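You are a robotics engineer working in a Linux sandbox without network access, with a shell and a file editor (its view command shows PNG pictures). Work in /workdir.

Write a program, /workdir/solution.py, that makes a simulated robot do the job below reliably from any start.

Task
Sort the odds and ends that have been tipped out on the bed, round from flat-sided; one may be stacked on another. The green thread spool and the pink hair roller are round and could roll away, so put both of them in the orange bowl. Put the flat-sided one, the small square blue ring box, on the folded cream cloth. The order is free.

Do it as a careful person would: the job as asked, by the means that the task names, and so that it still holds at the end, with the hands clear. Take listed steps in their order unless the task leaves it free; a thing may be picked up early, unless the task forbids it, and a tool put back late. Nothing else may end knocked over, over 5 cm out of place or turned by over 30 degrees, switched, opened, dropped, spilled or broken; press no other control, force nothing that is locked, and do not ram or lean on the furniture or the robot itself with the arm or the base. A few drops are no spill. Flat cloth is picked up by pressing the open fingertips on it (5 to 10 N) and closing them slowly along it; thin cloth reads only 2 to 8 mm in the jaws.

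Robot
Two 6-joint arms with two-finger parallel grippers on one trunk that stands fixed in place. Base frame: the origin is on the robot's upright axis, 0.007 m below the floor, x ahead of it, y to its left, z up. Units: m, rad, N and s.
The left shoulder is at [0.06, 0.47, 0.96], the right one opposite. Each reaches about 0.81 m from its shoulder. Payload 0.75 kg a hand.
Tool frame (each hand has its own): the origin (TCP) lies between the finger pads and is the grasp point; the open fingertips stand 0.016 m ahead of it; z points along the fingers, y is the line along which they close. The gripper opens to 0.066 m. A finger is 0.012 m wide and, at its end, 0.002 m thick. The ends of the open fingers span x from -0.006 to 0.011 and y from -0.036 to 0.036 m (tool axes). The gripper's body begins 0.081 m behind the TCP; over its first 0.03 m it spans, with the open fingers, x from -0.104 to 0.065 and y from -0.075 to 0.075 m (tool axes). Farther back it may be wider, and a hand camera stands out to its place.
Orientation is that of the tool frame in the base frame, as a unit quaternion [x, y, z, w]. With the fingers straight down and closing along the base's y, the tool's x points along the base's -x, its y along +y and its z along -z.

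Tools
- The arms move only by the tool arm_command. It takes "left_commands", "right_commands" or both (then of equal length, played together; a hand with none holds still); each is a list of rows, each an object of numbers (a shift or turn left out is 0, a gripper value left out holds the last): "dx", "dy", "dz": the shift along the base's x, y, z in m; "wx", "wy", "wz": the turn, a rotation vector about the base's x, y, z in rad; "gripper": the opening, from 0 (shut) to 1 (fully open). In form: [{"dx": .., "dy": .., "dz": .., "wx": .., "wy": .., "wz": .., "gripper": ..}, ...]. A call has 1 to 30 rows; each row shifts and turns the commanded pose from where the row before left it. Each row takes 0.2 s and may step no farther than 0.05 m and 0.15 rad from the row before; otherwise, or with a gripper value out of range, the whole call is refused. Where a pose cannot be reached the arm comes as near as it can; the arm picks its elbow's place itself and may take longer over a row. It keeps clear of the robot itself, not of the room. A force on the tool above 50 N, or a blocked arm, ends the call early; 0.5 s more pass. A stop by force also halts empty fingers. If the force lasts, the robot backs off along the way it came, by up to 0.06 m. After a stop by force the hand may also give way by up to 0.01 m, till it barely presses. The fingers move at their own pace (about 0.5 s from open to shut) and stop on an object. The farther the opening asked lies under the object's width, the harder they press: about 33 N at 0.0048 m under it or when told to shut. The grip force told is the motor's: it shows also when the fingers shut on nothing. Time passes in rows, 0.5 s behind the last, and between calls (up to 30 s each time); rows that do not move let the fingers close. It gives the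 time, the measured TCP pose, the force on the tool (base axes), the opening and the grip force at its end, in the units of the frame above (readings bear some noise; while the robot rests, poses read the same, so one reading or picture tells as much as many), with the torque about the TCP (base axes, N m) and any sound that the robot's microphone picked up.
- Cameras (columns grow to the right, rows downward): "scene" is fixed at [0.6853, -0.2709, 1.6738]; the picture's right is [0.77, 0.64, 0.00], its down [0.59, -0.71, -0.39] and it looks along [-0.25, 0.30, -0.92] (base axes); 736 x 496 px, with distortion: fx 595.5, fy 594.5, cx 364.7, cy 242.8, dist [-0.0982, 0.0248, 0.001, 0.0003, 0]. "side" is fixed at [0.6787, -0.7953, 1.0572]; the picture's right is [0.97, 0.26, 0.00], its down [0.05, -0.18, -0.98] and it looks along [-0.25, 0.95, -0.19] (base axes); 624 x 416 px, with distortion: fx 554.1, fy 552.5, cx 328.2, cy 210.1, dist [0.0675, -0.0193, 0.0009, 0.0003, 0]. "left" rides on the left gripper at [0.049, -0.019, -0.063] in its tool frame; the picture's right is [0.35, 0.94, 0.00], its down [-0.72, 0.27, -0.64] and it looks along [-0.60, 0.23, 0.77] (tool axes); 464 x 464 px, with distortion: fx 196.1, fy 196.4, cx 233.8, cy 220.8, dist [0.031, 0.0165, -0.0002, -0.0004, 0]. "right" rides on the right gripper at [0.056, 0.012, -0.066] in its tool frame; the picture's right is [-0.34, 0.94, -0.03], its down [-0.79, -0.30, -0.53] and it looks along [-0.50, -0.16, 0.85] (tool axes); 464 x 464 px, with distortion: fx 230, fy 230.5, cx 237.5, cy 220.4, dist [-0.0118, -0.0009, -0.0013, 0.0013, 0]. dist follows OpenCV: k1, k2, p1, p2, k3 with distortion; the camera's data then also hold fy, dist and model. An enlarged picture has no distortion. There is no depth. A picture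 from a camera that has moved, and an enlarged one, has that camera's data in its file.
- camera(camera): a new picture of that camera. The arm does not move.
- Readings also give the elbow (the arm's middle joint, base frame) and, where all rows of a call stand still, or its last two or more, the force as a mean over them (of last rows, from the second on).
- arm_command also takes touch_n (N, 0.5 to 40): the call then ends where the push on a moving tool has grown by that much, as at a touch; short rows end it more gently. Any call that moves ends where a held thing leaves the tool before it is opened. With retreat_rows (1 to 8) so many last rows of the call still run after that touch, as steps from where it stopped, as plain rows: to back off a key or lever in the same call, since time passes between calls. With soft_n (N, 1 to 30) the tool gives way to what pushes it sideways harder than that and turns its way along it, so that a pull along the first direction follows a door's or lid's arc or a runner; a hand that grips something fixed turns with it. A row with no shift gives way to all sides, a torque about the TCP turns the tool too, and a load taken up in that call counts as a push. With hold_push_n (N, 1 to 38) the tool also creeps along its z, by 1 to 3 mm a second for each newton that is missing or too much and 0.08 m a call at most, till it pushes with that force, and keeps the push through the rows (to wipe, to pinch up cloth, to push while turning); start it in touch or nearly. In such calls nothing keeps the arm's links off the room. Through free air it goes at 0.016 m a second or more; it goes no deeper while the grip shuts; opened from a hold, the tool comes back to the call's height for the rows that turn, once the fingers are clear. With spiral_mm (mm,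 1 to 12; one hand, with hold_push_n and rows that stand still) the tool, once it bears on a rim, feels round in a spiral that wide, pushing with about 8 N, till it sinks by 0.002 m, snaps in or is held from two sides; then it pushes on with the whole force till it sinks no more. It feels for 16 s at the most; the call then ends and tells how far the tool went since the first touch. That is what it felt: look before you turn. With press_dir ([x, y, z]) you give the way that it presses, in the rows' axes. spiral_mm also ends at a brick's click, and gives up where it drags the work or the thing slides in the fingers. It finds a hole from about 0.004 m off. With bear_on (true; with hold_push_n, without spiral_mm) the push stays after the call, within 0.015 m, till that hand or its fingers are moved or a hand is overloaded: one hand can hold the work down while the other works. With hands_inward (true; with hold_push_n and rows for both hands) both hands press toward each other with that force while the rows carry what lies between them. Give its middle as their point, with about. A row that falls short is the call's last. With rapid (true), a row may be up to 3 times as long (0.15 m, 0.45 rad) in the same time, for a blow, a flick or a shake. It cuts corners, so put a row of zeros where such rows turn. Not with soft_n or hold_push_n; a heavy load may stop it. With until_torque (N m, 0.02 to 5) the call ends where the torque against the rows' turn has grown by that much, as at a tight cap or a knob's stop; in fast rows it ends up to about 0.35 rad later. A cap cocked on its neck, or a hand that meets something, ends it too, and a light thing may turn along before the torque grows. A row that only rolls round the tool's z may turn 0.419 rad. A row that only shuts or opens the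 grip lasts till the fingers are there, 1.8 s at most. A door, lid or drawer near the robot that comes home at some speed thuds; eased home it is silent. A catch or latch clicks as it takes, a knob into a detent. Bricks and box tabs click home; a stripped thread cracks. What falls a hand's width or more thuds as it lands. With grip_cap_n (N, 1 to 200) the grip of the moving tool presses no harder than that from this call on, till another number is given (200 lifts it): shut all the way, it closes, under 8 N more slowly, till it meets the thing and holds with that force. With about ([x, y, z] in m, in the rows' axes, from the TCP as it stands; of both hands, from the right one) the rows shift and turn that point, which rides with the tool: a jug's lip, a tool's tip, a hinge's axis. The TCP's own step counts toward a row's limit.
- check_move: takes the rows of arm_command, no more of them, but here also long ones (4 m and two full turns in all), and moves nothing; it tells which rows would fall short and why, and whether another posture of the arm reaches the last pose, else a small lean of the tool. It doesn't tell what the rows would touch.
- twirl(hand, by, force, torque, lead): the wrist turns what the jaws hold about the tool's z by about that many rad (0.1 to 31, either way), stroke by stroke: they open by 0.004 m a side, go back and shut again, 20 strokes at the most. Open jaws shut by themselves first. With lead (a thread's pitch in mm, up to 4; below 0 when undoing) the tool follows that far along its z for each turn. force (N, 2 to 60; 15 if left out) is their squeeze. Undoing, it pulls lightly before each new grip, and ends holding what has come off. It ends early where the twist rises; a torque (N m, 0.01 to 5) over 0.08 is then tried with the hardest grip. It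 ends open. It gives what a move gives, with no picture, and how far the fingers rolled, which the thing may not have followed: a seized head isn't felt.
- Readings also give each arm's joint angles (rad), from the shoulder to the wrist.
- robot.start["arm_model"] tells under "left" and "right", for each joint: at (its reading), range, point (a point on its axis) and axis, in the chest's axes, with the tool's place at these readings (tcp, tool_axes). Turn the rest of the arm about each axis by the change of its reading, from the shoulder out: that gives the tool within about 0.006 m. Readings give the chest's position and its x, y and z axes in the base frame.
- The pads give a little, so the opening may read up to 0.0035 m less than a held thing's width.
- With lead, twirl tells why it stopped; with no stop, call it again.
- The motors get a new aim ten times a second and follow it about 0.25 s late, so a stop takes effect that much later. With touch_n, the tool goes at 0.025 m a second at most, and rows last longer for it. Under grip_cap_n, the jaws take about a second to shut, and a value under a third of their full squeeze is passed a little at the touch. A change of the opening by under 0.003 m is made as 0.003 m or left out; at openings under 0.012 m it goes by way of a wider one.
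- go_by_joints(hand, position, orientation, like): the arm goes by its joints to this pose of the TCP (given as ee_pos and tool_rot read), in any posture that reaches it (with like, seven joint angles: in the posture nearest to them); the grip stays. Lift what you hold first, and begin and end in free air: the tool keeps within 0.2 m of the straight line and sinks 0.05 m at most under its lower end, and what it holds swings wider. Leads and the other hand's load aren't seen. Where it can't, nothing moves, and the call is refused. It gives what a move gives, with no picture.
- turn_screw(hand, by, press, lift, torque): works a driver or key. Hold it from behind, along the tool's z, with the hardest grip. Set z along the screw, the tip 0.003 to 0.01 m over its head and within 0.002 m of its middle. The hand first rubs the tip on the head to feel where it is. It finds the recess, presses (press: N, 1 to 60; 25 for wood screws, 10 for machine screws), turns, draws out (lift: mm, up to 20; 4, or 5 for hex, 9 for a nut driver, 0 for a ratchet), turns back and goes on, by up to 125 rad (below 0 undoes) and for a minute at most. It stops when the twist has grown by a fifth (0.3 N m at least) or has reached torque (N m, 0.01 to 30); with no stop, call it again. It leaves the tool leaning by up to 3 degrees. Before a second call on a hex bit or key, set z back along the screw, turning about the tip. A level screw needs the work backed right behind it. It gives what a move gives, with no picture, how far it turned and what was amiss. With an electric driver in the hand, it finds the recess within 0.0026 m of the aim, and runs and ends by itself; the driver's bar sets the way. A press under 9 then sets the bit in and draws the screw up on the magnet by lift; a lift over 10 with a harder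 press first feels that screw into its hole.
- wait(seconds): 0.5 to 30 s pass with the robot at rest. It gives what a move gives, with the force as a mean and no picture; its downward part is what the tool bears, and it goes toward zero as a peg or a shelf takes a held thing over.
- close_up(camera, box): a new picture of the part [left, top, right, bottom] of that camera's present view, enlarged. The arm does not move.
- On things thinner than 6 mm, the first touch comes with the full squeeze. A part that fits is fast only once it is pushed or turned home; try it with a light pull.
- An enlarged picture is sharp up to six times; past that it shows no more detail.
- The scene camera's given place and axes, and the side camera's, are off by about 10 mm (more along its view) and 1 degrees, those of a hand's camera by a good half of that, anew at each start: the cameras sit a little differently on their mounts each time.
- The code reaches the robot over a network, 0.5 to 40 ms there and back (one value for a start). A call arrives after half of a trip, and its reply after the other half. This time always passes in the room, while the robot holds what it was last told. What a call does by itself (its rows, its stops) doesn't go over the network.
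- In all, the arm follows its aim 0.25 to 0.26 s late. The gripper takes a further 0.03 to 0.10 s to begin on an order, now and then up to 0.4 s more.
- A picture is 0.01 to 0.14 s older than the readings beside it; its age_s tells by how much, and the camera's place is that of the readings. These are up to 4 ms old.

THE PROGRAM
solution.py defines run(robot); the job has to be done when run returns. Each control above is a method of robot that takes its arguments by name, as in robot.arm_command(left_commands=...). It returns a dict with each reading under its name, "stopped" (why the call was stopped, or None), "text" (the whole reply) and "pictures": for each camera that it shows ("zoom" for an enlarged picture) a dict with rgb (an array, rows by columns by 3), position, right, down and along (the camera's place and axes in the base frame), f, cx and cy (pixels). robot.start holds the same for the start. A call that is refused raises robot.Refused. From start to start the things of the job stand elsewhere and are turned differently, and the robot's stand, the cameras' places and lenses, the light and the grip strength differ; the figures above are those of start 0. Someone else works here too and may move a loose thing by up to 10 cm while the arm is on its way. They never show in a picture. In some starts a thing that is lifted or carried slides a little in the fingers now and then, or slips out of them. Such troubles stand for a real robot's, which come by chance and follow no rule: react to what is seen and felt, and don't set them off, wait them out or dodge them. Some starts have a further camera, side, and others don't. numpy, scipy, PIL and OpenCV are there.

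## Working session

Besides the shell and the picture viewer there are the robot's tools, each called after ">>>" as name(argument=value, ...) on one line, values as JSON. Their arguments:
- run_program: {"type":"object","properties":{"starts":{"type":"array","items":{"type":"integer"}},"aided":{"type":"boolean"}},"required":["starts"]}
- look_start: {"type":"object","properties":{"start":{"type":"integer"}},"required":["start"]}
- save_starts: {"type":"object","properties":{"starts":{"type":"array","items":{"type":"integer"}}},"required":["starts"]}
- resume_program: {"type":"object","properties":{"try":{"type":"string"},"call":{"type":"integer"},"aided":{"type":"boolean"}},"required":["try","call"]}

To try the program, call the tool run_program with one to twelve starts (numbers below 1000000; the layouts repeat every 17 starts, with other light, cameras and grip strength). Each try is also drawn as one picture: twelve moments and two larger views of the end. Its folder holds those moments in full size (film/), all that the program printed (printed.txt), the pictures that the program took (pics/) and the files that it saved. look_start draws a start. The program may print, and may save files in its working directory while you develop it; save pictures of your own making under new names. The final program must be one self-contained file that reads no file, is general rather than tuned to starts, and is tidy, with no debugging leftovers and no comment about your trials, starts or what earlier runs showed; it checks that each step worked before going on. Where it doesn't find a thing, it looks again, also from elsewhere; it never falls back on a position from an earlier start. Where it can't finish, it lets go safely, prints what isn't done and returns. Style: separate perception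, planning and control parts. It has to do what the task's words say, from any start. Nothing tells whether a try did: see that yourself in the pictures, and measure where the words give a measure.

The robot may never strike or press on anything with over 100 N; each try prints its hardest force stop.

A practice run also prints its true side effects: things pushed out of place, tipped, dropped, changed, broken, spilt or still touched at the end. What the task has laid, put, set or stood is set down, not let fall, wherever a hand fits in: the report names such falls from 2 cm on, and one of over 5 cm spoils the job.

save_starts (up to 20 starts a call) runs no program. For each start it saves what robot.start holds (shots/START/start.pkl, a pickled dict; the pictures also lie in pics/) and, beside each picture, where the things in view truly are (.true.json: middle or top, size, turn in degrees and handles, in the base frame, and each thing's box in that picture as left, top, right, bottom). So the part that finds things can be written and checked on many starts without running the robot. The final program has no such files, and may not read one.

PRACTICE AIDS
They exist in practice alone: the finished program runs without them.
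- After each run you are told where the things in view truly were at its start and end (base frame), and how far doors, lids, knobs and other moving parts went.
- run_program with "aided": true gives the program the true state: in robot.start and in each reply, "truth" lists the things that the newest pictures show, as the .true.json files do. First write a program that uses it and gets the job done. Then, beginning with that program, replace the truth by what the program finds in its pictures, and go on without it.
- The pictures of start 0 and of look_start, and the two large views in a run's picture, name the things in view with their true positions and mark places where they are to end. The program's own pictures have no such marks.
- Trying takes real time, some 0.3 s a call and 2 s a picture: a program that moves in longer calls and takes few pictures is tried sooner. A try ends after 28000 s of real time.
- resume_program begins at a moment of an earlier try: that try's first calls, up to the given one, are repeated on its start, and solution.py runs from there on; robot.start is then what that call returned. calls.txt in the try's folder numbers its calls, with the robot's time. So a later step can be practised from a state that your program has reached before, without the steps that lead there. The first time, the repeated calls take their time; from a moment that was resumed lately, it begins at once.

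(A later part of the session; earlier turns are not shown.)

```bash
cd /workdir/dev; sed -n 1,380p p2_perception.py
```

```text
# ======================================================================================
# Perception
# ======================================================================================

HOPELESS = 0.15    # the quality of a fit that is given up,
PLAUSIBLE = 0.4    # that confirms a thing where it is expected,
LIKELY = 0.5       # that shows it somewhere else,
SURE = 0.74        # and that ends the search for a better one
FAMILIAR = 0.12    # what it adds to the quality that a thing is where it was, or upright
STEADY = 0.025     # by how much a fit has to be better to replace another


def ramp(value, zero, one):
    return np.clip((value - zero) / (one - zero), 0, 1)


# How strongly a pixel has each colour, from its redness log(R/G), its yellowness log(G/B) and its
# log brightness, each relative to the bedding's.
COLOURS = {
    "orange": lambda r, y, b: ramp(r, 0.15, 0.45) * ramp(y, -0.03, 0.12),
    "blue": lambda r, y, b: ramp(r + y, -0.06, -0.35) * ramp(y, 0.05, -0.05),
    "green": lambda r, y, b: ramp(y - r, 0.15, 0.4) * ramp(r, 0.03, -0.12) * ramp(y, -0.03, 0.1),
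    "cream": lambda r, y, b: (ramp(y - 0.5 * r, 0.02, 0.11) * ramp(abs(r - 0.05), 0.2, 0.1)
                              * ramp(y, 0.5, 0.3) * ramp(b, -1.3, -0.9)),
    "tan": lambda r, y, b: ramp(y, 0.12, 0.33) * ramp(r, 0.02, 0.1) * ramp(r, 0.55, 0.42),
    "pink": lambda r, y, b: 2 * (ramp(r - 0.4 * y, 0.0, 0.18) * ramp(r, 0.4, 0.27) * ramp(y, 0.27, 0.15)
                                 + ramp(r - 2 * y, 0.35, 0.6)) * ramp(b, -1.3, -0.8),
    "dark": lambda r, y, b: -b,
}
# The same in the orange light inside the bowl; there the brightness is relative to the bowl's.
BOWL_COLOURS = {
    "green": lambda r, y, b: ramp(y - r, 0.15, 0.4) * ramp(r, 0.25, 0.0),
    "cream": lambda r, y, b: ramp(b - r, -0.4, 0.5) * ramp(r, 0.75, 0.5) * ramp(r, -0.15, -0.05),
    "pink": lambda r, y, b: (ramp(b - r, -0.5, 0.4) * ramp(y, 0.35, 0.2) * ramp(r, -0.1, 0.0)
                             + ramp(r - 2 * y, 0.6, 0.9)),
    "tan": lambda r, y, b: 0 * r,
}
FAINTNESS = {"pink": 0.4}  # how much an edge counts even though the colour does not change across it


def sample(image, px):
    return cv2.remap(image, px.astype(np.float32), None, cv2.INTER_LINEAR,
                     borderMode=cv2.BORDER_REPLICATE)


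def stated_pose(data):
    axes = np.array([data["right"], data["down"], data["along"]]).T
    return Pose(np.array(data["position"], float), Rotation.from_matrix(axes).as_matrix())


class Picture:
    """A picture with its lens and colour maps. Its camera sits at `mount` on a `carrier`."""

    def __init__(self, data, source, carrier, mount=Pose(np.zeros(3), np.eye(3))):
        self.source, self.carrier, self.mount = source, carrier, mount
        self.pose = carrier @ mount
        self.focal = np.array([data["f"], data.get("fy", data["f"])])
        self.middle = np.array([data["cx"], data["cy"]])
        self.dist = np.array(data.get("dist", np.zeros(5)), float)
        self.rgb = cv2.GaussianBlur(np.asarray(data["rgb"], np.float32), (0, 0), 0.7)
        self.size = np.array(self.rgb.shape[1::-1])
        log = np.log(self.rgb + 8)
        self.light = log.mean(2)
        self.chroma = log[..., :2] - log[..., 1:]
        self.chroma -= self._bedding_chroma()
        self.light -= np.percentile(self.light, 75)
        self.maps, self.bowl_mask, self.bowl_light = {}, None, 0.0

    def _bedding_chroma(self):
        lit = (self.light > np.percentile(self.light, 35)) & (self.rgb.max(2) < 250)
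        count, red, yellow = np.histogram2d(*self.chroma[lit].T, 60, [(-0.3, 0.3)] * 2)
        count = cv2.GaussianBlur(count, (0, 0), 2)
        peaks = (count == cv2.dilate(count, np.ones((9, 9)))) & (count >= 0.15 * count.max())
        best = np.array(np.unravel_index(count.argmax(), count.shape))
        # Where the cream cloth fills the view, the bedding is the less yellow peak beside it.
        paler = [peak for peak in np.argwhere(peaks) if length(best - peak - [6, 16]) < 8]
        i, j = paler[0] if paler else best
        return np.float32([red[i], yellow[j]]) + 0.005

    def colour(self, name):
        if name not in self.maps:
            self.maps[name] = COLOURS[name](self.chroma[..., 0], self.chroma[..., 1], self.light)
            if self.bowl_mask is not None and name in BOWL_COLOURS:
                mask = self.bowl_mask
                self.maps[name][mask] = BOWL_COLOURS[name](*self.chroma[mask].T, self.light[mask] - self.bowl_light)
        return self.maps[name]

    def parting(self, inside, outside):
        """A map that falls across an edge from the one colour to the other, or to the background."""
        if not outside or inside == "dark":
            return self.colour(inside)
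        if (inside, outside) not in self.maps:
            self.maps[inside, outside] = self.colour(inside) - self.colour(outside)
        return self.maps[inside, outside]

    def mark_bowl(self, points):
        """Note which pixels the bowl takes up, given points on it."""
        def hull(px):
            blank = np.zeros(self.light.shape, np.uint8)
            return cv2.fillConvexPoly(blank, cv2.convexHull(px.astype(np.int32)), 1) > 0

        orange = hull(self.project(points)) & (self.colour("orange") > 0.5)
        if orange.any():
            mask = hull(np.argwhere(orange)[:, ::-1])
            self.maps, self.bowl_mask, self.bowl_light = {}, mask, np.percentile(self.light[orange], 35)

    def pose_with(self, error):
        return (self.carrier + error) @ self.mount

    def project(self, points):
        v = (points - self.pose.p) @ self.pose.R
        x, y = np.moveaxis(np.clip(v[..., :2] / np.maximum(v[..., 2:], 1e-3), -20, 20), -1, 0)
        k1, k2, p1, p2, k3 = self.dist
        r2 = np.minimum(x * x + y * y, 3.0)
        gain = 1 + r2 * (k1 + r2 * (k2 + r2 * k3))
        bent = np.stack([x * gain + 2 * p1 * x * y + p2 * (r2 + 2 * x * x),
                         y * gain + 2 * p2 * x * y + p1 * (r2 + 2 * y * y)], -1)
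        return bent * self.focal + self.middle

    def ray(self, pixel):
        bent = (pixel - self.middle) / self.focal
        x, y = cv2.undistortPoints(bent.reshape(1, 1, 2), np.eye(3), self.dist)[0, 0]
        return unit(self.pose.R @ [x, y, 1.0])

    def frames(self, points, border=4):
        px = self.project(points)
        return ((px > border) & (px < self.size - 1 - border)).all(-1)

    def pixels_per_metre(self, point):
        return self.focal[0] / max((point - self.pose.p) @ self.pose.R[:, 2], 0.03)


class Outline:
    """The outline of one convex part in a picture."""

    def __init__(self, picture, colour, points):
        px = picture.project(points)
        order = cv2.convexHull(px.astype(np.float32), returnPoints=False)[:, 0]
        order = np.r_[order, order[0]]
        self.colour, self.px, self.points = colour, px[order], points[order]
        sides = np.diff(self.px, axis=0)
        self.normals = unit(sides[:, ::-1] * [1, -1])
        self.arc = np.r_[0, np.cumsum(np.clip(length(sides), 1e-6, 500))]

    def covers(self, px, margin=0.0):
        return (px @ self.normals.T - (self.px[:-1] * self.normals).sum(1)).max(1) < margin

    def spread(self, spacing):
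        """Evenly spaced points (in space) on the outline and their outward ways in the picture."""
        count = max(8, int(self.arc[-1] / spacing))
        at = (np.arange(count) + 0.5) * self.arc[-1] / count
        points = np.stack([np.interp(at, self.arc, c) for c in self.points.T], 1)
        return points, self.normals[np.searchsorted(self.arc, at) - 1]


def outlines(picture, thing, pose):
    """The outlines of a thing's parts, the nearest first. The first part carries the others."""
    eye = pose.inverse() @ picture.pose.p
    ranked = [(0.0, *thing.parts[0])]
    for colour, points in thing.parts[1:]:
        outward = points.mean(0)
        in_front = eye @ outward > (points @ outward).min()
        ranked.append((-length(outward) if in_front else length(outward), colour, points))
    ranked.sort(key=lambda part: part[0])
    return [Outline(picture, colour, pose @ points) for _, colour, points in ranked]


def find_edges(picture, px, normals, inner, outer, reach):
    """Offset and strength of the best edge, from colour inner to outer, along each normal."""
    step, pad = max(0.7, reach / 8), 5
    offsets = np.arange(-8 - pad, 9 + pad) * step
    lines = px[:, None] + offsets[:, None] * normals[:, None]
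    aside = (normals[:, ::-1] * [1, -1])[:, None] * max(1, step)

    def profile(image, rows=slice(None)):
        return sum(sample(image, lines[rows] + k * aside[rows]) for k in (-1, 0, 1)) / 3

    def fall(values, k):
        return values[:, pad - k:pad - k + 17] - values[:, pad + k:pad + k + 17]

    rgb = profile(picture.rgb)
    contrast = length(fall(rgb, 1)) / (rgb.mean((1, 2))[:, None] + 30)
    agreement = np.full(contrast.shape, 0.5)
    for inside, outside in set(zip(inner, outer)):
        if inside != outside:
            rows = (inner == inside) & (outer == outside)
            signal = profile(picture.parting(inside, outside), rows)
            drop = np.mean([fall(signal, k) for k in range(2, pad + 1)], 0)
            agreement[rows] = np.clip(FAINTNESS.get(inside, 0.2) + 1.8 * drop, 0, 1)
    offsets, rows = offsets[pad:-pad], np.arange(len(px))[:, None]
    peak = np.maximum(contrast - np.percentile(contrast, 35, axis=1, keepdims=True), 0)
    strength = agreement * peak / (peak + 0.08)
    best = (strength * np.exp(-0.5 * (offsets / reach) ** 2))[:, 1:-1].argmax(1) + 1
    for _ in range(2):
        best = np.clip(best + contrast[rows, best[:, None] + [-1, 0, 1]].argmax(1) - 1, 1, 15)
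    before, at, after = contrast[rows, best[:, None] + [-1, 0, 1]].T
    fine = np.clip(0.5 * (after - before) / np.maximum(2 * at - before - after, 1e-6), -0.5, 0.5)
    return offsets[best] + fine * step, strength[rows[:, 0], best]


def edge_support(strength, miss, tolerance):
    return np.minimum(strength / 0.4, 1) * np.exp(-0.5 * (miss / tolerance) ** 2)


def enclosure(image, reach):
    """For each pixel, how fully there are edges on all sides of it within so many pixels."""
    slope = np.hypot(length(cv2.Sobel(image, -1, 1, 0)), length(cv2.Sobel(image, -1, 0, 1))) / 8
    edges, sides = ramp(slope - cv2.medianBlur(slope, 5) / 2, 0.02, 0.07), []
    for way in ring(reach, count=12)[:, :2]:
        ray = cv2.line(np.zeros((2 * reach + 1,) * 2, np.uint8), (reach, reach),
                       np.round(reach + way).astype(int).tolist(), 1)
        sides.append(cv2.dilate(edges, ray))
    return cv2.GaussianBlur(np.sort(sides, 0)[:5].mean(0), (0, 0), 2)


def fit_mount(picture, opening):
    """Where a hand camera truly sits in the tool frame, from the fingers' outlines in its picture.

    Returns the quality of the fit and the mount.
    """
    points, ways = [], []
    for side in (1, -1):
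        bends = (FINGER_OUTLINE + Y * opening / 2) * [1, side, 1]
        for a, b, count in zip(bends, bends[1:], (16, 4, 16)):
            points.append(np.linspace(a, b, count + 2)[1:-1])
            ways.append(np.tile(side * (a - b) / 100, (count, 1)))
    points, ways = np.vstack(points), np.vstack(ways)

    def seen(change, shifts=0.0):
        tool = picture.pose @ (picture.mount + change).inverse()
        px, on = (picture.project(tool @ (points + way - shifts)) for way in (0.0, ways))
        return px, unit((on - px)[..., ::-1] * [1, -1])

    span = np.arange(-0.024, 0.0241, 0.0015)
    shifts = corners(span[4:-4], span[4:-4], span) @ picture.mount.R.T
    px, normals = seen(np.zeros(6), shifts[:, None])
    light = np.maximum(picture.light, -1.05)
    score = np.clip(sample(light, px + 4 * normals) - sample(light, px - 4 * normals), -0.2, 0.35).mean(1)
    colours = np.full(len(points), "dark"), np.full(len(points), "")
    prior, fits = 1e4 * np.eye(6), []
    for _ in range(10):
        change = np.r_[shifts[score.argmax()], 0, 0, 0]
        score[length(shifts - change[:3]) < 0.004] = -1
        for reach in (8, 6, 4, 3, 2):
            px, normals = seen(change)
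            offset, strength = find_edges(picture, px, normals, *colours, reach)
            J = np.stack([((seen(change + 1e-5 * e)[0] - px) * normals).sum(1) / 1e-5 for e in np.eye(6)], 1)
            weighted = J.T * strength ** 2 / (1 + (2 * offset / reach) ** 2) ** 2
            change = change + np.linalg.solve(weighted @ J + prior, weighted @ offset - prior @ change)
        fits.append((edge_support(strength, offset, 0.7).mean(), picture.mount + change))
    return max(fits, key=lambda fit: fit[0])


@dataclass
class Sighting:
    """A model's fit to a picture, at the model's own size."""
    pose: Pose = None
    information: np.ndarray = None
    quality: float = 0.0
    proof: float = 0.0   # the quality where the thing is not expected: less for a plain or half hidden outline
    detail: float = 0.0  # the share of the edges that are confirmed marks on the main part


def steadier(first, other):
    return other if other.quality > first.quality + STEADY else first


class Finder:
    """Looks for one thing in one picture."""

    def __init__(self, picture, thing, hiders, allowed):
        self.picture, self.thing, self.hiders, self.allowed = picture, thing, hiders, allowed

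    def visible(self, points):
        seen = self.picture.frames(points)
        for solid in self.hiders:
            seen &= ~solid.hides(points, self.picture.pose.p)
        return seen

    def contour(self, pose, count=200):
        """Points on the model's edges, their outward ways, and the colours within and without."""
        parts = outlines(self.picture, self.thing, pose)
        spacing = max(2.0, sum(part.arc[-1] for part in parts) / count)
        pieces = []
        for k, part in enumerate(parts):
            points, normals = part.spread(spacing)
            px = self.picture.project(points)
            free = np.ones(len(px), bool)
            for nearer in parts[:k]:
                free &= ~nearer.covers(px, 0.5)
            outer = np.full(len(px), "", object)
            for farther in parts[:k:-1]:
                outer[farther.covers(px + 1.5 * normals)] = farther.colour
            inner = np.full(len(px), part.colour, object)
            pieces.append([column[free] for column in (points, normals, inner, outer)])
        return [np.concatenate(column) for column in zip(*pieces)]

    def shown(self, pose):
        return self.visible(self.contour(pose)[0]).mean()

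    def fit(self, guess, nearness=0):
        """Draw the model from a guess onto the picture's edges."""
        picture, thing, pose = self.picture, self.thing, guess
        tilt = 0.25 if thing.is_small else 0.1
        prior = np.diag(np.array([0.04, 0.04, 0.02, tilt, tilt, 0.3]) ** -2.0)
        reaches = (5, 4, 3, 2, 1.5, 1, 1) if thing.is_small else (14, 10, 8, 6, 4, 3, 3)
        for millimetres in reaches[nearness:]:
            contour = self.contour(pose)
            seen = self.visible(contour[0])
            if seen.sum() < 10 or seen.mean() < 0.8 * thing.least_shown:
                return Sighting()
            points, normals, inner, outer = (column[seen] for column in contour)
            px = picture.project(points)
            reach = max(2.0, millimetres / 1000 * picture.pixels_per_metre(pose.p))
            offset, strength = find_edges(picture, px, normals, inner, outer, reach)
            moved = picture.project(points[:, None] + 1e-5 * np.eye(3)) - px[:, None]
            slope = (moved * normals[:, None]).sum(2) / 1e-5
            J = np.c_[slope, np.cross(points - pose.p, slope)]
            miss, pull, trust = offset, prior @ (pose - guess), 2 * strength / reach
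            for spread in (1.0, 0.6, 0.4):
                weighted = J.T * (trust / (1 + (miss / (spread * reach)) ** 2)) ** 2
                change = np.linalg.solve(weighted @ J + prior, weighted @ offset - pull)
                miss = offset - J @ change
            pose = pose + change
        if not self.allowed(pose):
            return Sighting()
        support = edge_support(strength, miss, 0.55 * reach)
        quality = np.average(support, weights=np.where(inner == outer, 0.3, 1))
        quality *= self.tint(px - 1.5 * reach * normals, inner) * min(1.0, 0.7 + 0.5 * seen.mean())
        end_on = thing.is_round and abs(pose.R[:, 2] @ unit(pose.p - picture.pose.p)) > 0.85
        plain = end_on and len(thing.parts) > 1 and "dark" not in inner
        proof = quality * min(1.0, 0.4 + 0.7 * seen.mean()) * (0.75 if plain else 1.0)
        detail = np.mean((2 * support - 1) * (inner != thing.parts[0][0]))
        return Sighting(pose, weighted @ J / (2 * thing.vagueness) ** 2, quality, proof, detail)

    def tint(self, px, colours):
        """How well pixels have any of the thing's colours, and those on its main part that part's."""
        shades = {name: ramp(sample(self.picture.colour(name), px[None])[0], 0.1, 0.5)
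                  for name in set(colours) - {"dark"}}
        if not shades:
            return 0.0
        share = np.minimum(sum(shades.values()), 1)[colours != "dark"].mean()
        main = self.thing.parts[0][0]
        if np.mean(colours == main) > 0.15:
            share = min(share, 2 * shades[main][colours == main].mean())
        return min(1.0, 0.3 + share)

    def sweep(self, guess, reach):
        """Shift a guess over the bed to where its edges part the colours best: score and pose."""
        picture = self.picture
        points, normals, inner, outer = self.contour(guess, count=80)
        step = 0.002 if self.thing.is_small else 0.005
        span = np.arange(-(reach // step), reach // step + 1) * step
        shifts = corners(span, span, [0.0])
        across = normals * max(1.0, step * picture.pixels_per_metre(guess.p))
        score = np.zeros(len(shifts))
        for inside, outside in set(zip(inner, outer)):
            if inside != outside:
                rows = (inner == inside) & (outer == outside)
                px, parting = picture.project(points[rows] + shifts[:, None]), picture.parting(inside, outside)
                framed = ((px > 0) & (px < picture.size)).all(-1)
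                for way in (0.8 * across[rows], 2 * across[rows]):
                    drop = sample(parting, px - way) - sample(parting, px + way)
                    score += (np.clip(drop, -0.2, 0.5) * framed).sum(1)
        return score.max() / np.sum(inner != outer), guess.shifted(shifts[score.argmax()])

    def among_twins(self, first):
        """The best of a fit and the fits in poses that look nearly the same."""
        thing, best = self.thing, first

        def merit(sighting):
            upright = sighting.pose is not None and sighting.pose.is_upright()
            marks = 0.0 if thing.is_round else sighting.detail
            return sighting.quality + marks + FAMILIAR * upright + STEADY * (sighting is first)

        if first.quality < HOPELESS:
            return first
        if thing.is_round and thing.is_small:
            axis, sight = best.pose.R[:, 2], unit(best.pose.p - self.picture.pose.p)
            mirrored = swing(axis, axis - 2 * (axis @ sight) * sight) @ best.pose.R
```

```bash
cd /workdir/dev; sed -n 380,720p p2_perception.py
```

```text
            mirrored = swing(axis, axis - 2 * (axis @ sight) * sight) @ best.pose.R
            best = max(best, self.fit(Pose(best.pose.p, mirrored), nearness=3), key=merit)
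        twins = [Pose(best.pose.p, best.pose.R @ R) for R in thing.twins]
        settled = thing.found and (first.pose.is_upright() or first.detail > -0.15)
        if settled and not thing.is_round:  # a flat-sided thing does not turn over by itself
            twins = [twin for twin in twins if twin.is_upright() and self.shown(twin) > 0.85]
        return max([best] + [self.fit(twin, nearness=1) for twin in twins], key=merit)

    def polish(self, best):
        """Better a doubtful fit by starting again from poses close by."""
        for k, jolt in enumerate(np.random.default_rng(0).normal(size=(8, 6)) * np.repeat([0.0025, 0.12], 3)):
            if self.thing.is_small and HOPELESS < best.quality < SURE:
                best = steadier(best, self.fit(best.pose + jolt, nearness=k % 3))
        return best

    def refine(self, first):
        best = self.polish(self.among_twins(first))
        return self.refine(best) if best.quality > first.quality + FAMILIAR else best

    def near(self, expected, reach):
        """The thing at or near the pose where it is expected."""
        eye = self.picture.pose.p
        guess = Pose(eye + (expected.p - eye) / self.thing.scale, expected.R)
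        return steadier(self.fit(guess), self.fit(self.sweep(guess, reach)[1]))

    def at_spot(self, spot, levels):
        """The thing in any stance on the line of sight to a spot, resting on one of the levels."""
        eye, guesses = self.picture.pose.p, []
        for level in levels:
            for R in self.thing.stances:
                height = level + np.abs(self.thing.skin @ R[2]).max()
                middle = eye + (spot - eye) * (height - eye[2]) / (spot[2] - eye[2])
                guesses.append(self.sweep(Pose(middle, R), 0.02 + 0.2 * self.thing.size[0]))
        guesses.sort(key=lambda guess: -guess[0])
        fits = [self.fit(pose, nearness) for _, pose in guesses[:5] for nearness in (0, 3)]
        return self.refine(max(fits, key=lambda sighting: sighting.proof))

    def spots(self, level, count):
        """The places over the bed where the thing's colours stand out most, with edges all round."""
        picture, width = self.picture, self.thing.size[0]
        cell = max(0.003, width / 16)
        xs, ys = np.meshgrid(np.arange(0.15, 0.95, cell), np.arange(-0.8, 0.8, cell))
        grid = np.dstack([xs, ys, np.full(xs.shape, level + self.thing.size[1] / 2)])
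        px = picture.project(grid)
        names = {colour for colour, _ in self.thing.parts[:2]} - {"dark", "tan"} or {"tan"}
        tint = np.minimum(sum(picture.colour(name) for name in names), 1.2) * ramp(picture.light, -2.2, -1.6)
        from_above = unit(grid - picture.pose.p)[..., 2] < -0.4
        plan = sample(tint, px) * (picture.frames(grid, 0) & from_above)
        plan = cv2.morphologyEx(plan, cv2.MORPH_OPEN, np.ones((3, 3)))
        sigma = 0.3 * width / cell
        response = cv2.GaussianBlur(plan, (0, 0), sigma) - 0.8 * cv2.GaussianBlur(plan, (0, 0), 2.5 * sigma)
        if self.thing.is_small:
            response *= enclosure(sample(np.log(picture.rgb + 30), px), int(0.6 * max(self.thing.size) / cell))
        spots = []
        while len(spots) < count and response.max() > 0.01:
            spot = grid[np.unravel_index(response.argmax(), response.shape)]
            response[length(grid - spot) < 0.015 + 0.5 * width] = 0
            if self.visible(spot + ring(width / 2, count=8)).any():
                spots.append(spot)
        return spots


class World:
    """What is known of the things, and of the errors of the scene camera and of the arms."""

    ARM_SPREAD = np.repeat([0.008, 0.06], 3)
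    SCENE_SPREAD = np.repeat([0.012, 0.015], 3)
    SIZE_SPREAD = 0.03

    def __init__(self):
        self.bowl, self.cloth, self.box = make_bowl(), make_cloth(), make_box()
        self.spool, self.roller, self.cork = make_spool(), make_roller(), make_cork()
        self.things = [self.bowl, self.spool, self.box, self.cloth, self.roller, self.cork]
        self.homes = {self.spool: self.bowl, self.roller: self.bowl, self.box: self.cloth}
        self.grounded = [self.bowl, self.cloth, self.box, self.cork]
        self.errors = {source: np.zeros(6) for source in ("scene", *HANDS)}
        self.last_carrier = {}
        spreads = {"scene": self.SCENE_SPREAD, **dict.fromkeys(HANDS, self.ARM_SPREAD),
                   **dict.fromkeys(self.things, np.r_[np.ones(6), self.SIZE_SPREAD])}
        ends = np.cumsum([len(spread) for spread in spreads.values()])
        self.index = {key: np.arange(end - len(spreads[key]), end) for key, end in zip(spreads, ends)}
        self.covariance = np.diag(np.concatenate(list(spreads.values())) ** 2)

    def others(self, *left_out):
        return [thing for thing in self.things if thing.found and thing not in left_out]

    def level(self, near=None):
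        """The height of the bed, from the things that rest on it; None before any is seen."""
        feet = np.array([thing.foot() for thing in self.grounded if thing.pose is not None])
        if len(feet) == 0:
            return None
        weights = None if near is None else (0.02 + length(feet[:, :2] - near[:2])) ** -2.0
        return np.average(feet[:, 2], weights=weights)

    def top(self):
        """The height up to which things may stand on the bed."""
        if self.level() is None:
            return -np.inf
        return max([self.level() + 0.09] + [thing.surface()[:, 2].max() for thing in self.others()])

    def may_rest(self, thing, eye, pose):
        """Whether a thing that is seen in this pose can be resting on the bed or on another thing."""
        if not thing.is_small and pose.R[2, 2] < 0.95:
            return False
        if self.level() is None:
            return True
        stacks = [other.size[1] for other in self.homes if other is not thing
                  and (other.pose is None or length((other.pose.p - pose.p)[:2]) < other.size[0])]
        doubt = max((self.spread(other)[2] for other in self.others()), default=0.03)
        slack = 0.018 + 0.05 * length(pose.p - eye) + doubt
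        return -slack < (pose @ thing.skin)[:, 2].min() - self.level(pose.p) < slack + max(stacks, default=0)

    def spread(self, key):
        return np.sqrt(np.diag(self.covariance)[self.index[key]])

    def begin(self, picture):
        """Allow for what may have changed since the last picture: an arm's error goes with its posture."""
        for thing in self.things:
            rows = self.index[thing][:6]
            self.covariance[rows, rows] += np.repeat([0.0004, 0.007], 3) ** 2
        if picture.source in HANDS:
            way = picture.carrier - self.last_carrier.get(picture.source, picture.carrier)
            self.last_carrier[picture.source] = picture.carrier
            travel = 0.1 + length(way[:3]) / 0.3 + length(way[3:]) / 1.0
            renewed = np.minimum(np.repeat([0.55, 0.35], 3) * travel, np.repeat([0.7, 0.45], 3))
            rows = self.index[picture.source]
            self._fade(rows, np.sqrt(1 - renewed ** 2), renewed * self.ARM_SPREAD)
            self.errors[picture.source] *= np.sqrt(1 - renewed ** 2)

    def _fade(self, rows, kept, added):
        self.covariance[rows] *= kept[:, None]
        self.covariance[:, rows] *= kept
        self.covariance[rows, rows] += added ** 2

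    def relocate(self, thing, pose):
        tilt = 0.15 if thing.is_small else 0.08
        thing.pose = pose
        self._fade(self.index[thing][:6], np.zeros(6), np.array([0.04, 0.04, 0.03, tilt, tilt, 0.2]))

    def absorb(self, thing, picture, sighting):
        """Merge a sighting, and tell if it counts. A good one that does not agree means a moved thing."""
        if sighting.quality < PLAUSIBLE:
            return False
        if thing.pose is None or not self._update(thing, picture, sighting, gate=20):
            if sighting.proof < LIKELY:
                return False
            self.relocate(thing, sighting.pose)
            self._update(thing, picture, sighting, gate=np.inf)
            self._ground(thing)
        thing.found = True
        return True

    def _ground(self, thing):
        """Take into account that the bed is about as high under a thing as under its neighbour."""
        distances = {other: length(other.foot() - thing.foot()) for other in self.grounded
                     if other is not thing and other.pose is not None}
        if thing in self.grounded and distances:
            neighbour = min(distances, key=distances.get)
            step = (thing.foot() - neighbour.foot())[2]
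            self._merge([self.index[neighbour][2], self.index[thing][2]], lambda change: step + np.diff(change),
                        noise=(0.005 + 0.03 * distances[neighbour]) ** 2, gate=20)

    def _update(self, thing, picture, sighting, gate):
        sight = sighting.pose.p - picture.pose.p
        noise = np.linalg.inv(sighting.information + 0.1 * np.eye(6))
        noise += np.diag(np.repeat([0.0003 + 0.0006 * length(sight), 0.025], 3) * thing.vagueness) ** 2
        noise[:3, :3] += np.outer(sight, sight) * (0.01 * thing.vagueness) ** 2

        def miss(change):
            camera = picture.pose_with(self.errors[picture.source] + change[:6])
            relative = camera.inverse() @ (thing.pose + change[6:])
            expected = picture.pose @ Pose(relative.p / (thing.scale + change[12]), relative.R)
            seen = sighting.pose
            if thing.is_round:
                seen = Pose(seen.p, swing(expected.R[:, 2], seen.R[:, 2]) @ expected.R)
            return seen - expected

        return self._merge(np.r_[self.index[picture.source], self.index[thing]], miss, noise, gate)

    def _merge(self, rows, miss, noise, gate):
        """Kalman update, where `miss` tells what a change of these rows leaves unexplained. Tells if it fits."""
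        change = np.zeros(len(self.covariance))
        for _ in range(3):
            left = miss(change[rows])
            H = np.stack([(left - miss(change[rows] + 1e-6 * e)) / 1e-6 for e in np.eye(len(rows))], 1)
            surprise = left + H @ change[rows]
            cross = self.covariance[:, rows] @ H.T
            weight = np.linalg.inv(H @ cross[rows] + noise)
            change = cross @ weight @ surprise
        if surprise @ weight @ surprise > gate:
            return False
        self.covariance -= cross @ weight @ cross.T
        self.covariance = (self.covariance + self.covariance.T) / 2
        for source in self.errors:
            self.errors[source] += change[self.index[source]]
        for other in self.things:
            if other.pose is not None:
                other.pose = other.pose + change[self.index[other]]
                other.scale += change[self.index[other][6]]
        return True

    def is_home(self, thing):
        """Whether the thing is in the bowl, or wholly on the cloth."""
        home = self.homes[thing]
        if not (thing.found and home.found):
            return False
        x, y, z = np.abs(home.pose.inverse() @ thing.pose.p) / home.scale
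        if home is self.bowl:
            return np.hypot(x, y) < 0.06 and z < 0.06
        return x < 0.045 and y < 0.05 and z < 0.06


class Eyes:
    """Takes the pictures and keeps the world up to date with them."""

    def __init__(self, robot, world, arms):
        self.robot, self.world, self.arms = robot, world, arms
        self.stated_mounts, self.mounts = {}, {}
        self.mount_fits = {hand: [] for hand in HANDS}

    def _finder(self, picture, thing, allowed=None):
        world = self.world
        picture.pose = picture.pose_with(world.errors[picture.source])
        hiders = [solid.at(other.pose) for other in world.others(thing) for solid in other.solids]
        for arm in self.arms.values():
            if picture.source == arm.hand:
                tool = picture.carrier + world.errors[arm.hand]
                hiders += [Solid.around(tool @ points) for points in finger_corners(arm.opening)]
                if arm.load not in (None, thing):
                    hiders += [solid.at(tool @ arm.grip) for solid in arm.load.solids]
            elif picture.source == "scene":
                hiders += arm.solids()
        return Finder(picture, thing, hiders, allowed or partial(world.may_rest, thing, picture.pose.p))

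    def _scene_picture(self, data):
        return Picture(data, "scene", stated_pose(data))

    def _close_up(self, whole, spot, taken):
        """An enlarged picture round a spot, one of those taken if the spot is well within it."""
        for picture in taken:
            if picture.frames(spot, 0.05 * picture.pixels_per_metre(spot)):
                return picture
        half = 0.08 * whole.pixels_per_metre(spot)
        middle = np.clip(whole.project(spot), half, whole.size - half)
        box = np.r_[middle - half, middle + half].astype(int).tolist()
        data = self.robot.close_up(camera="scene", box=box)["pictures"]["zoom"]
        taken.append(self._mark_bowl(self._scene_picture(data)))
        return taken[-1]

    def _seek(self, thing, whole, enlarge, keenly):
        """Look for a thing where it was and, if keenly, wherever else its colours show.

        Tells if it was seen; None if its place is out of sight.
        """
        world, tries = self.world, []
        if thing.pose is not None and self._finder(whole, thing).shown(thing.pose) > thing.least_shown:
            picture = enlarge(thing.pose.p)
            doubt = length(world.spread(whole.source)[3:]) * length(thing.pose.p - whole.pose.p)
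            reach = 0.12 if keenly and not thing.is_small else min(0.02 + 1.5 * doubt, 0.08)
            finder = self._finder(picture, thing)
            sighting = finder.near(thing.pose, reach)
            doubtful = keenly or sighting.quality + FAMILIAR < SURE
            sighting = finder.refine(sighting) if doubtful else finder.polish(sighting)
            tries.append((sighting.quality + FAMILIAR * (sighting.quality > PLAUSIBLE), picture, sighting))
        elif thing.found:
            return None
        from_afar = whole.source == "scene"
        if keenly and (thing.is_small or from_afar or not thing.found):
            levels = self._levels(thing, from_afar)
            spots = [thing.pose.p] if tries and thing.is_small else []
            for spot in spots + self._finder(whole, thing).spots(levels[0], 8 if thing in world.homes else 3):
                if not any(merit > SURE for merit, *_ in tries):
                    picture = enlarge(spot)
                    sighting = self._finder(picture, thing).at_spot(spot, levels)
                    tries.append((sighting.proof, picture, sighting))
        return bool(tries) and world.absorb(thing, *max(tries, key=lambda t: t[0])[1:])

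    def _levels(self, thing, from_afar):
        """The heights on which a thing may rest."""
        bed = self.world.level(thing.pose and thing.pose.p)
        if bed is None:
            return self.arms["right"].model.shoulder[2] - np.array([0.25, 0.4, 0.1])
        return [bed] if from_afar or thing in self.world.grounded else [bed, bed + self.world.box.size[1]]

    def _mark_bowl(self, picture):
        if self.world.bowl.found:
            picture.pose = picture.pose_with(self.world.errors[picture.source])
            picture.mark_bowl(self.world.bowl.surface())
        return picture

    def survey(self):
        """Find every thing that is not in a hand anew with the scene camera."""
        whole = self._scene_picture(self.robot.camera(camera="scene")["pictures"]["scene"])
        self.world.begin(whole)
        taken = []
        for thing in self.world.things:
            def enlarge(spot):
                return self._close_up(whole, spot, taken) if thing.is_small else whole

            held = any(arm.load is thing for arm in self.arms.values())
            if not held and self._seek(thing, whole, enlarge, keenly=True) is False:
                thing.found = False
            if thing is self.world.bowl:
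                self._mark_bowl(whole)

    def calibrate(self, arm):
        """Fit the hand camera's mount to one more picture. Tells if two good fits agree."""
        data = self.robot.camera(camera=arm.hand)["pictures"][arm.hand]
        stated = self.stated_mounts.setdefault(arm.hand, arm.read.inverse() @ stated_pose(data))
        fits = self.mount_fits[arm.hand]
        fits.append(fit_mount(Picture(data, arm.hand, arm.read, stated), arm.opening))
        fits.sort(key=lambda fit: -fit[0])
        quality, self.mounts[arm.hand] = fits[0]
        return quality > 0.8 and any(length(mount.p - fits[0][1].p) < 0.0015 for _, mount in fits[1:])

    def glance(self, arm, wanted):
        """Look with a hand's camera, above all for one thing. Tells if that was seen."""
        data = self.robot.camera(camera=arm.hand)["pictures"][arm.hand]
        carrier = stated_pose(data) @ self.stated_mounts[arm.hand].inverse()
        picture = Picture(data, arm.hand, carrier, self.mounts[arm.hand])
        self.world.begin(picture)
        seen = {}
        for thing in self.world.things:
            if thing is not arm.load and (thing.found or thing is wanted):
                seen[thing] = self._seek(thing, picture, lambda spot: picture, keenly=thing is wanted)
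            if thing is self.world.bowl:
                self._mark_bowl(picture)
        if arm.load:
            self._see_grip(arm, picture)
        return seen.get(wanted)

    def _see_grip(self, arm, picture):
        """Measure how the carried thing sits in the fingers."""
        tool = picture.carrier + self.world.errors[arm.hand]
        finder = self._finder(picture, arm.load, lambda pose: length(pose.p - tool.p) < 0.05)
        sighting = finder.polish(finder.near(tool @ arm.grip, 0.012))
        if sighting.quality > LIKELY:
            eye = picture.pose.p
            arm.grip = tool.inverse() @ Pose(eye + (sighting.pose.p - eye) * arm.load.scale, sighting.pose.R)
```

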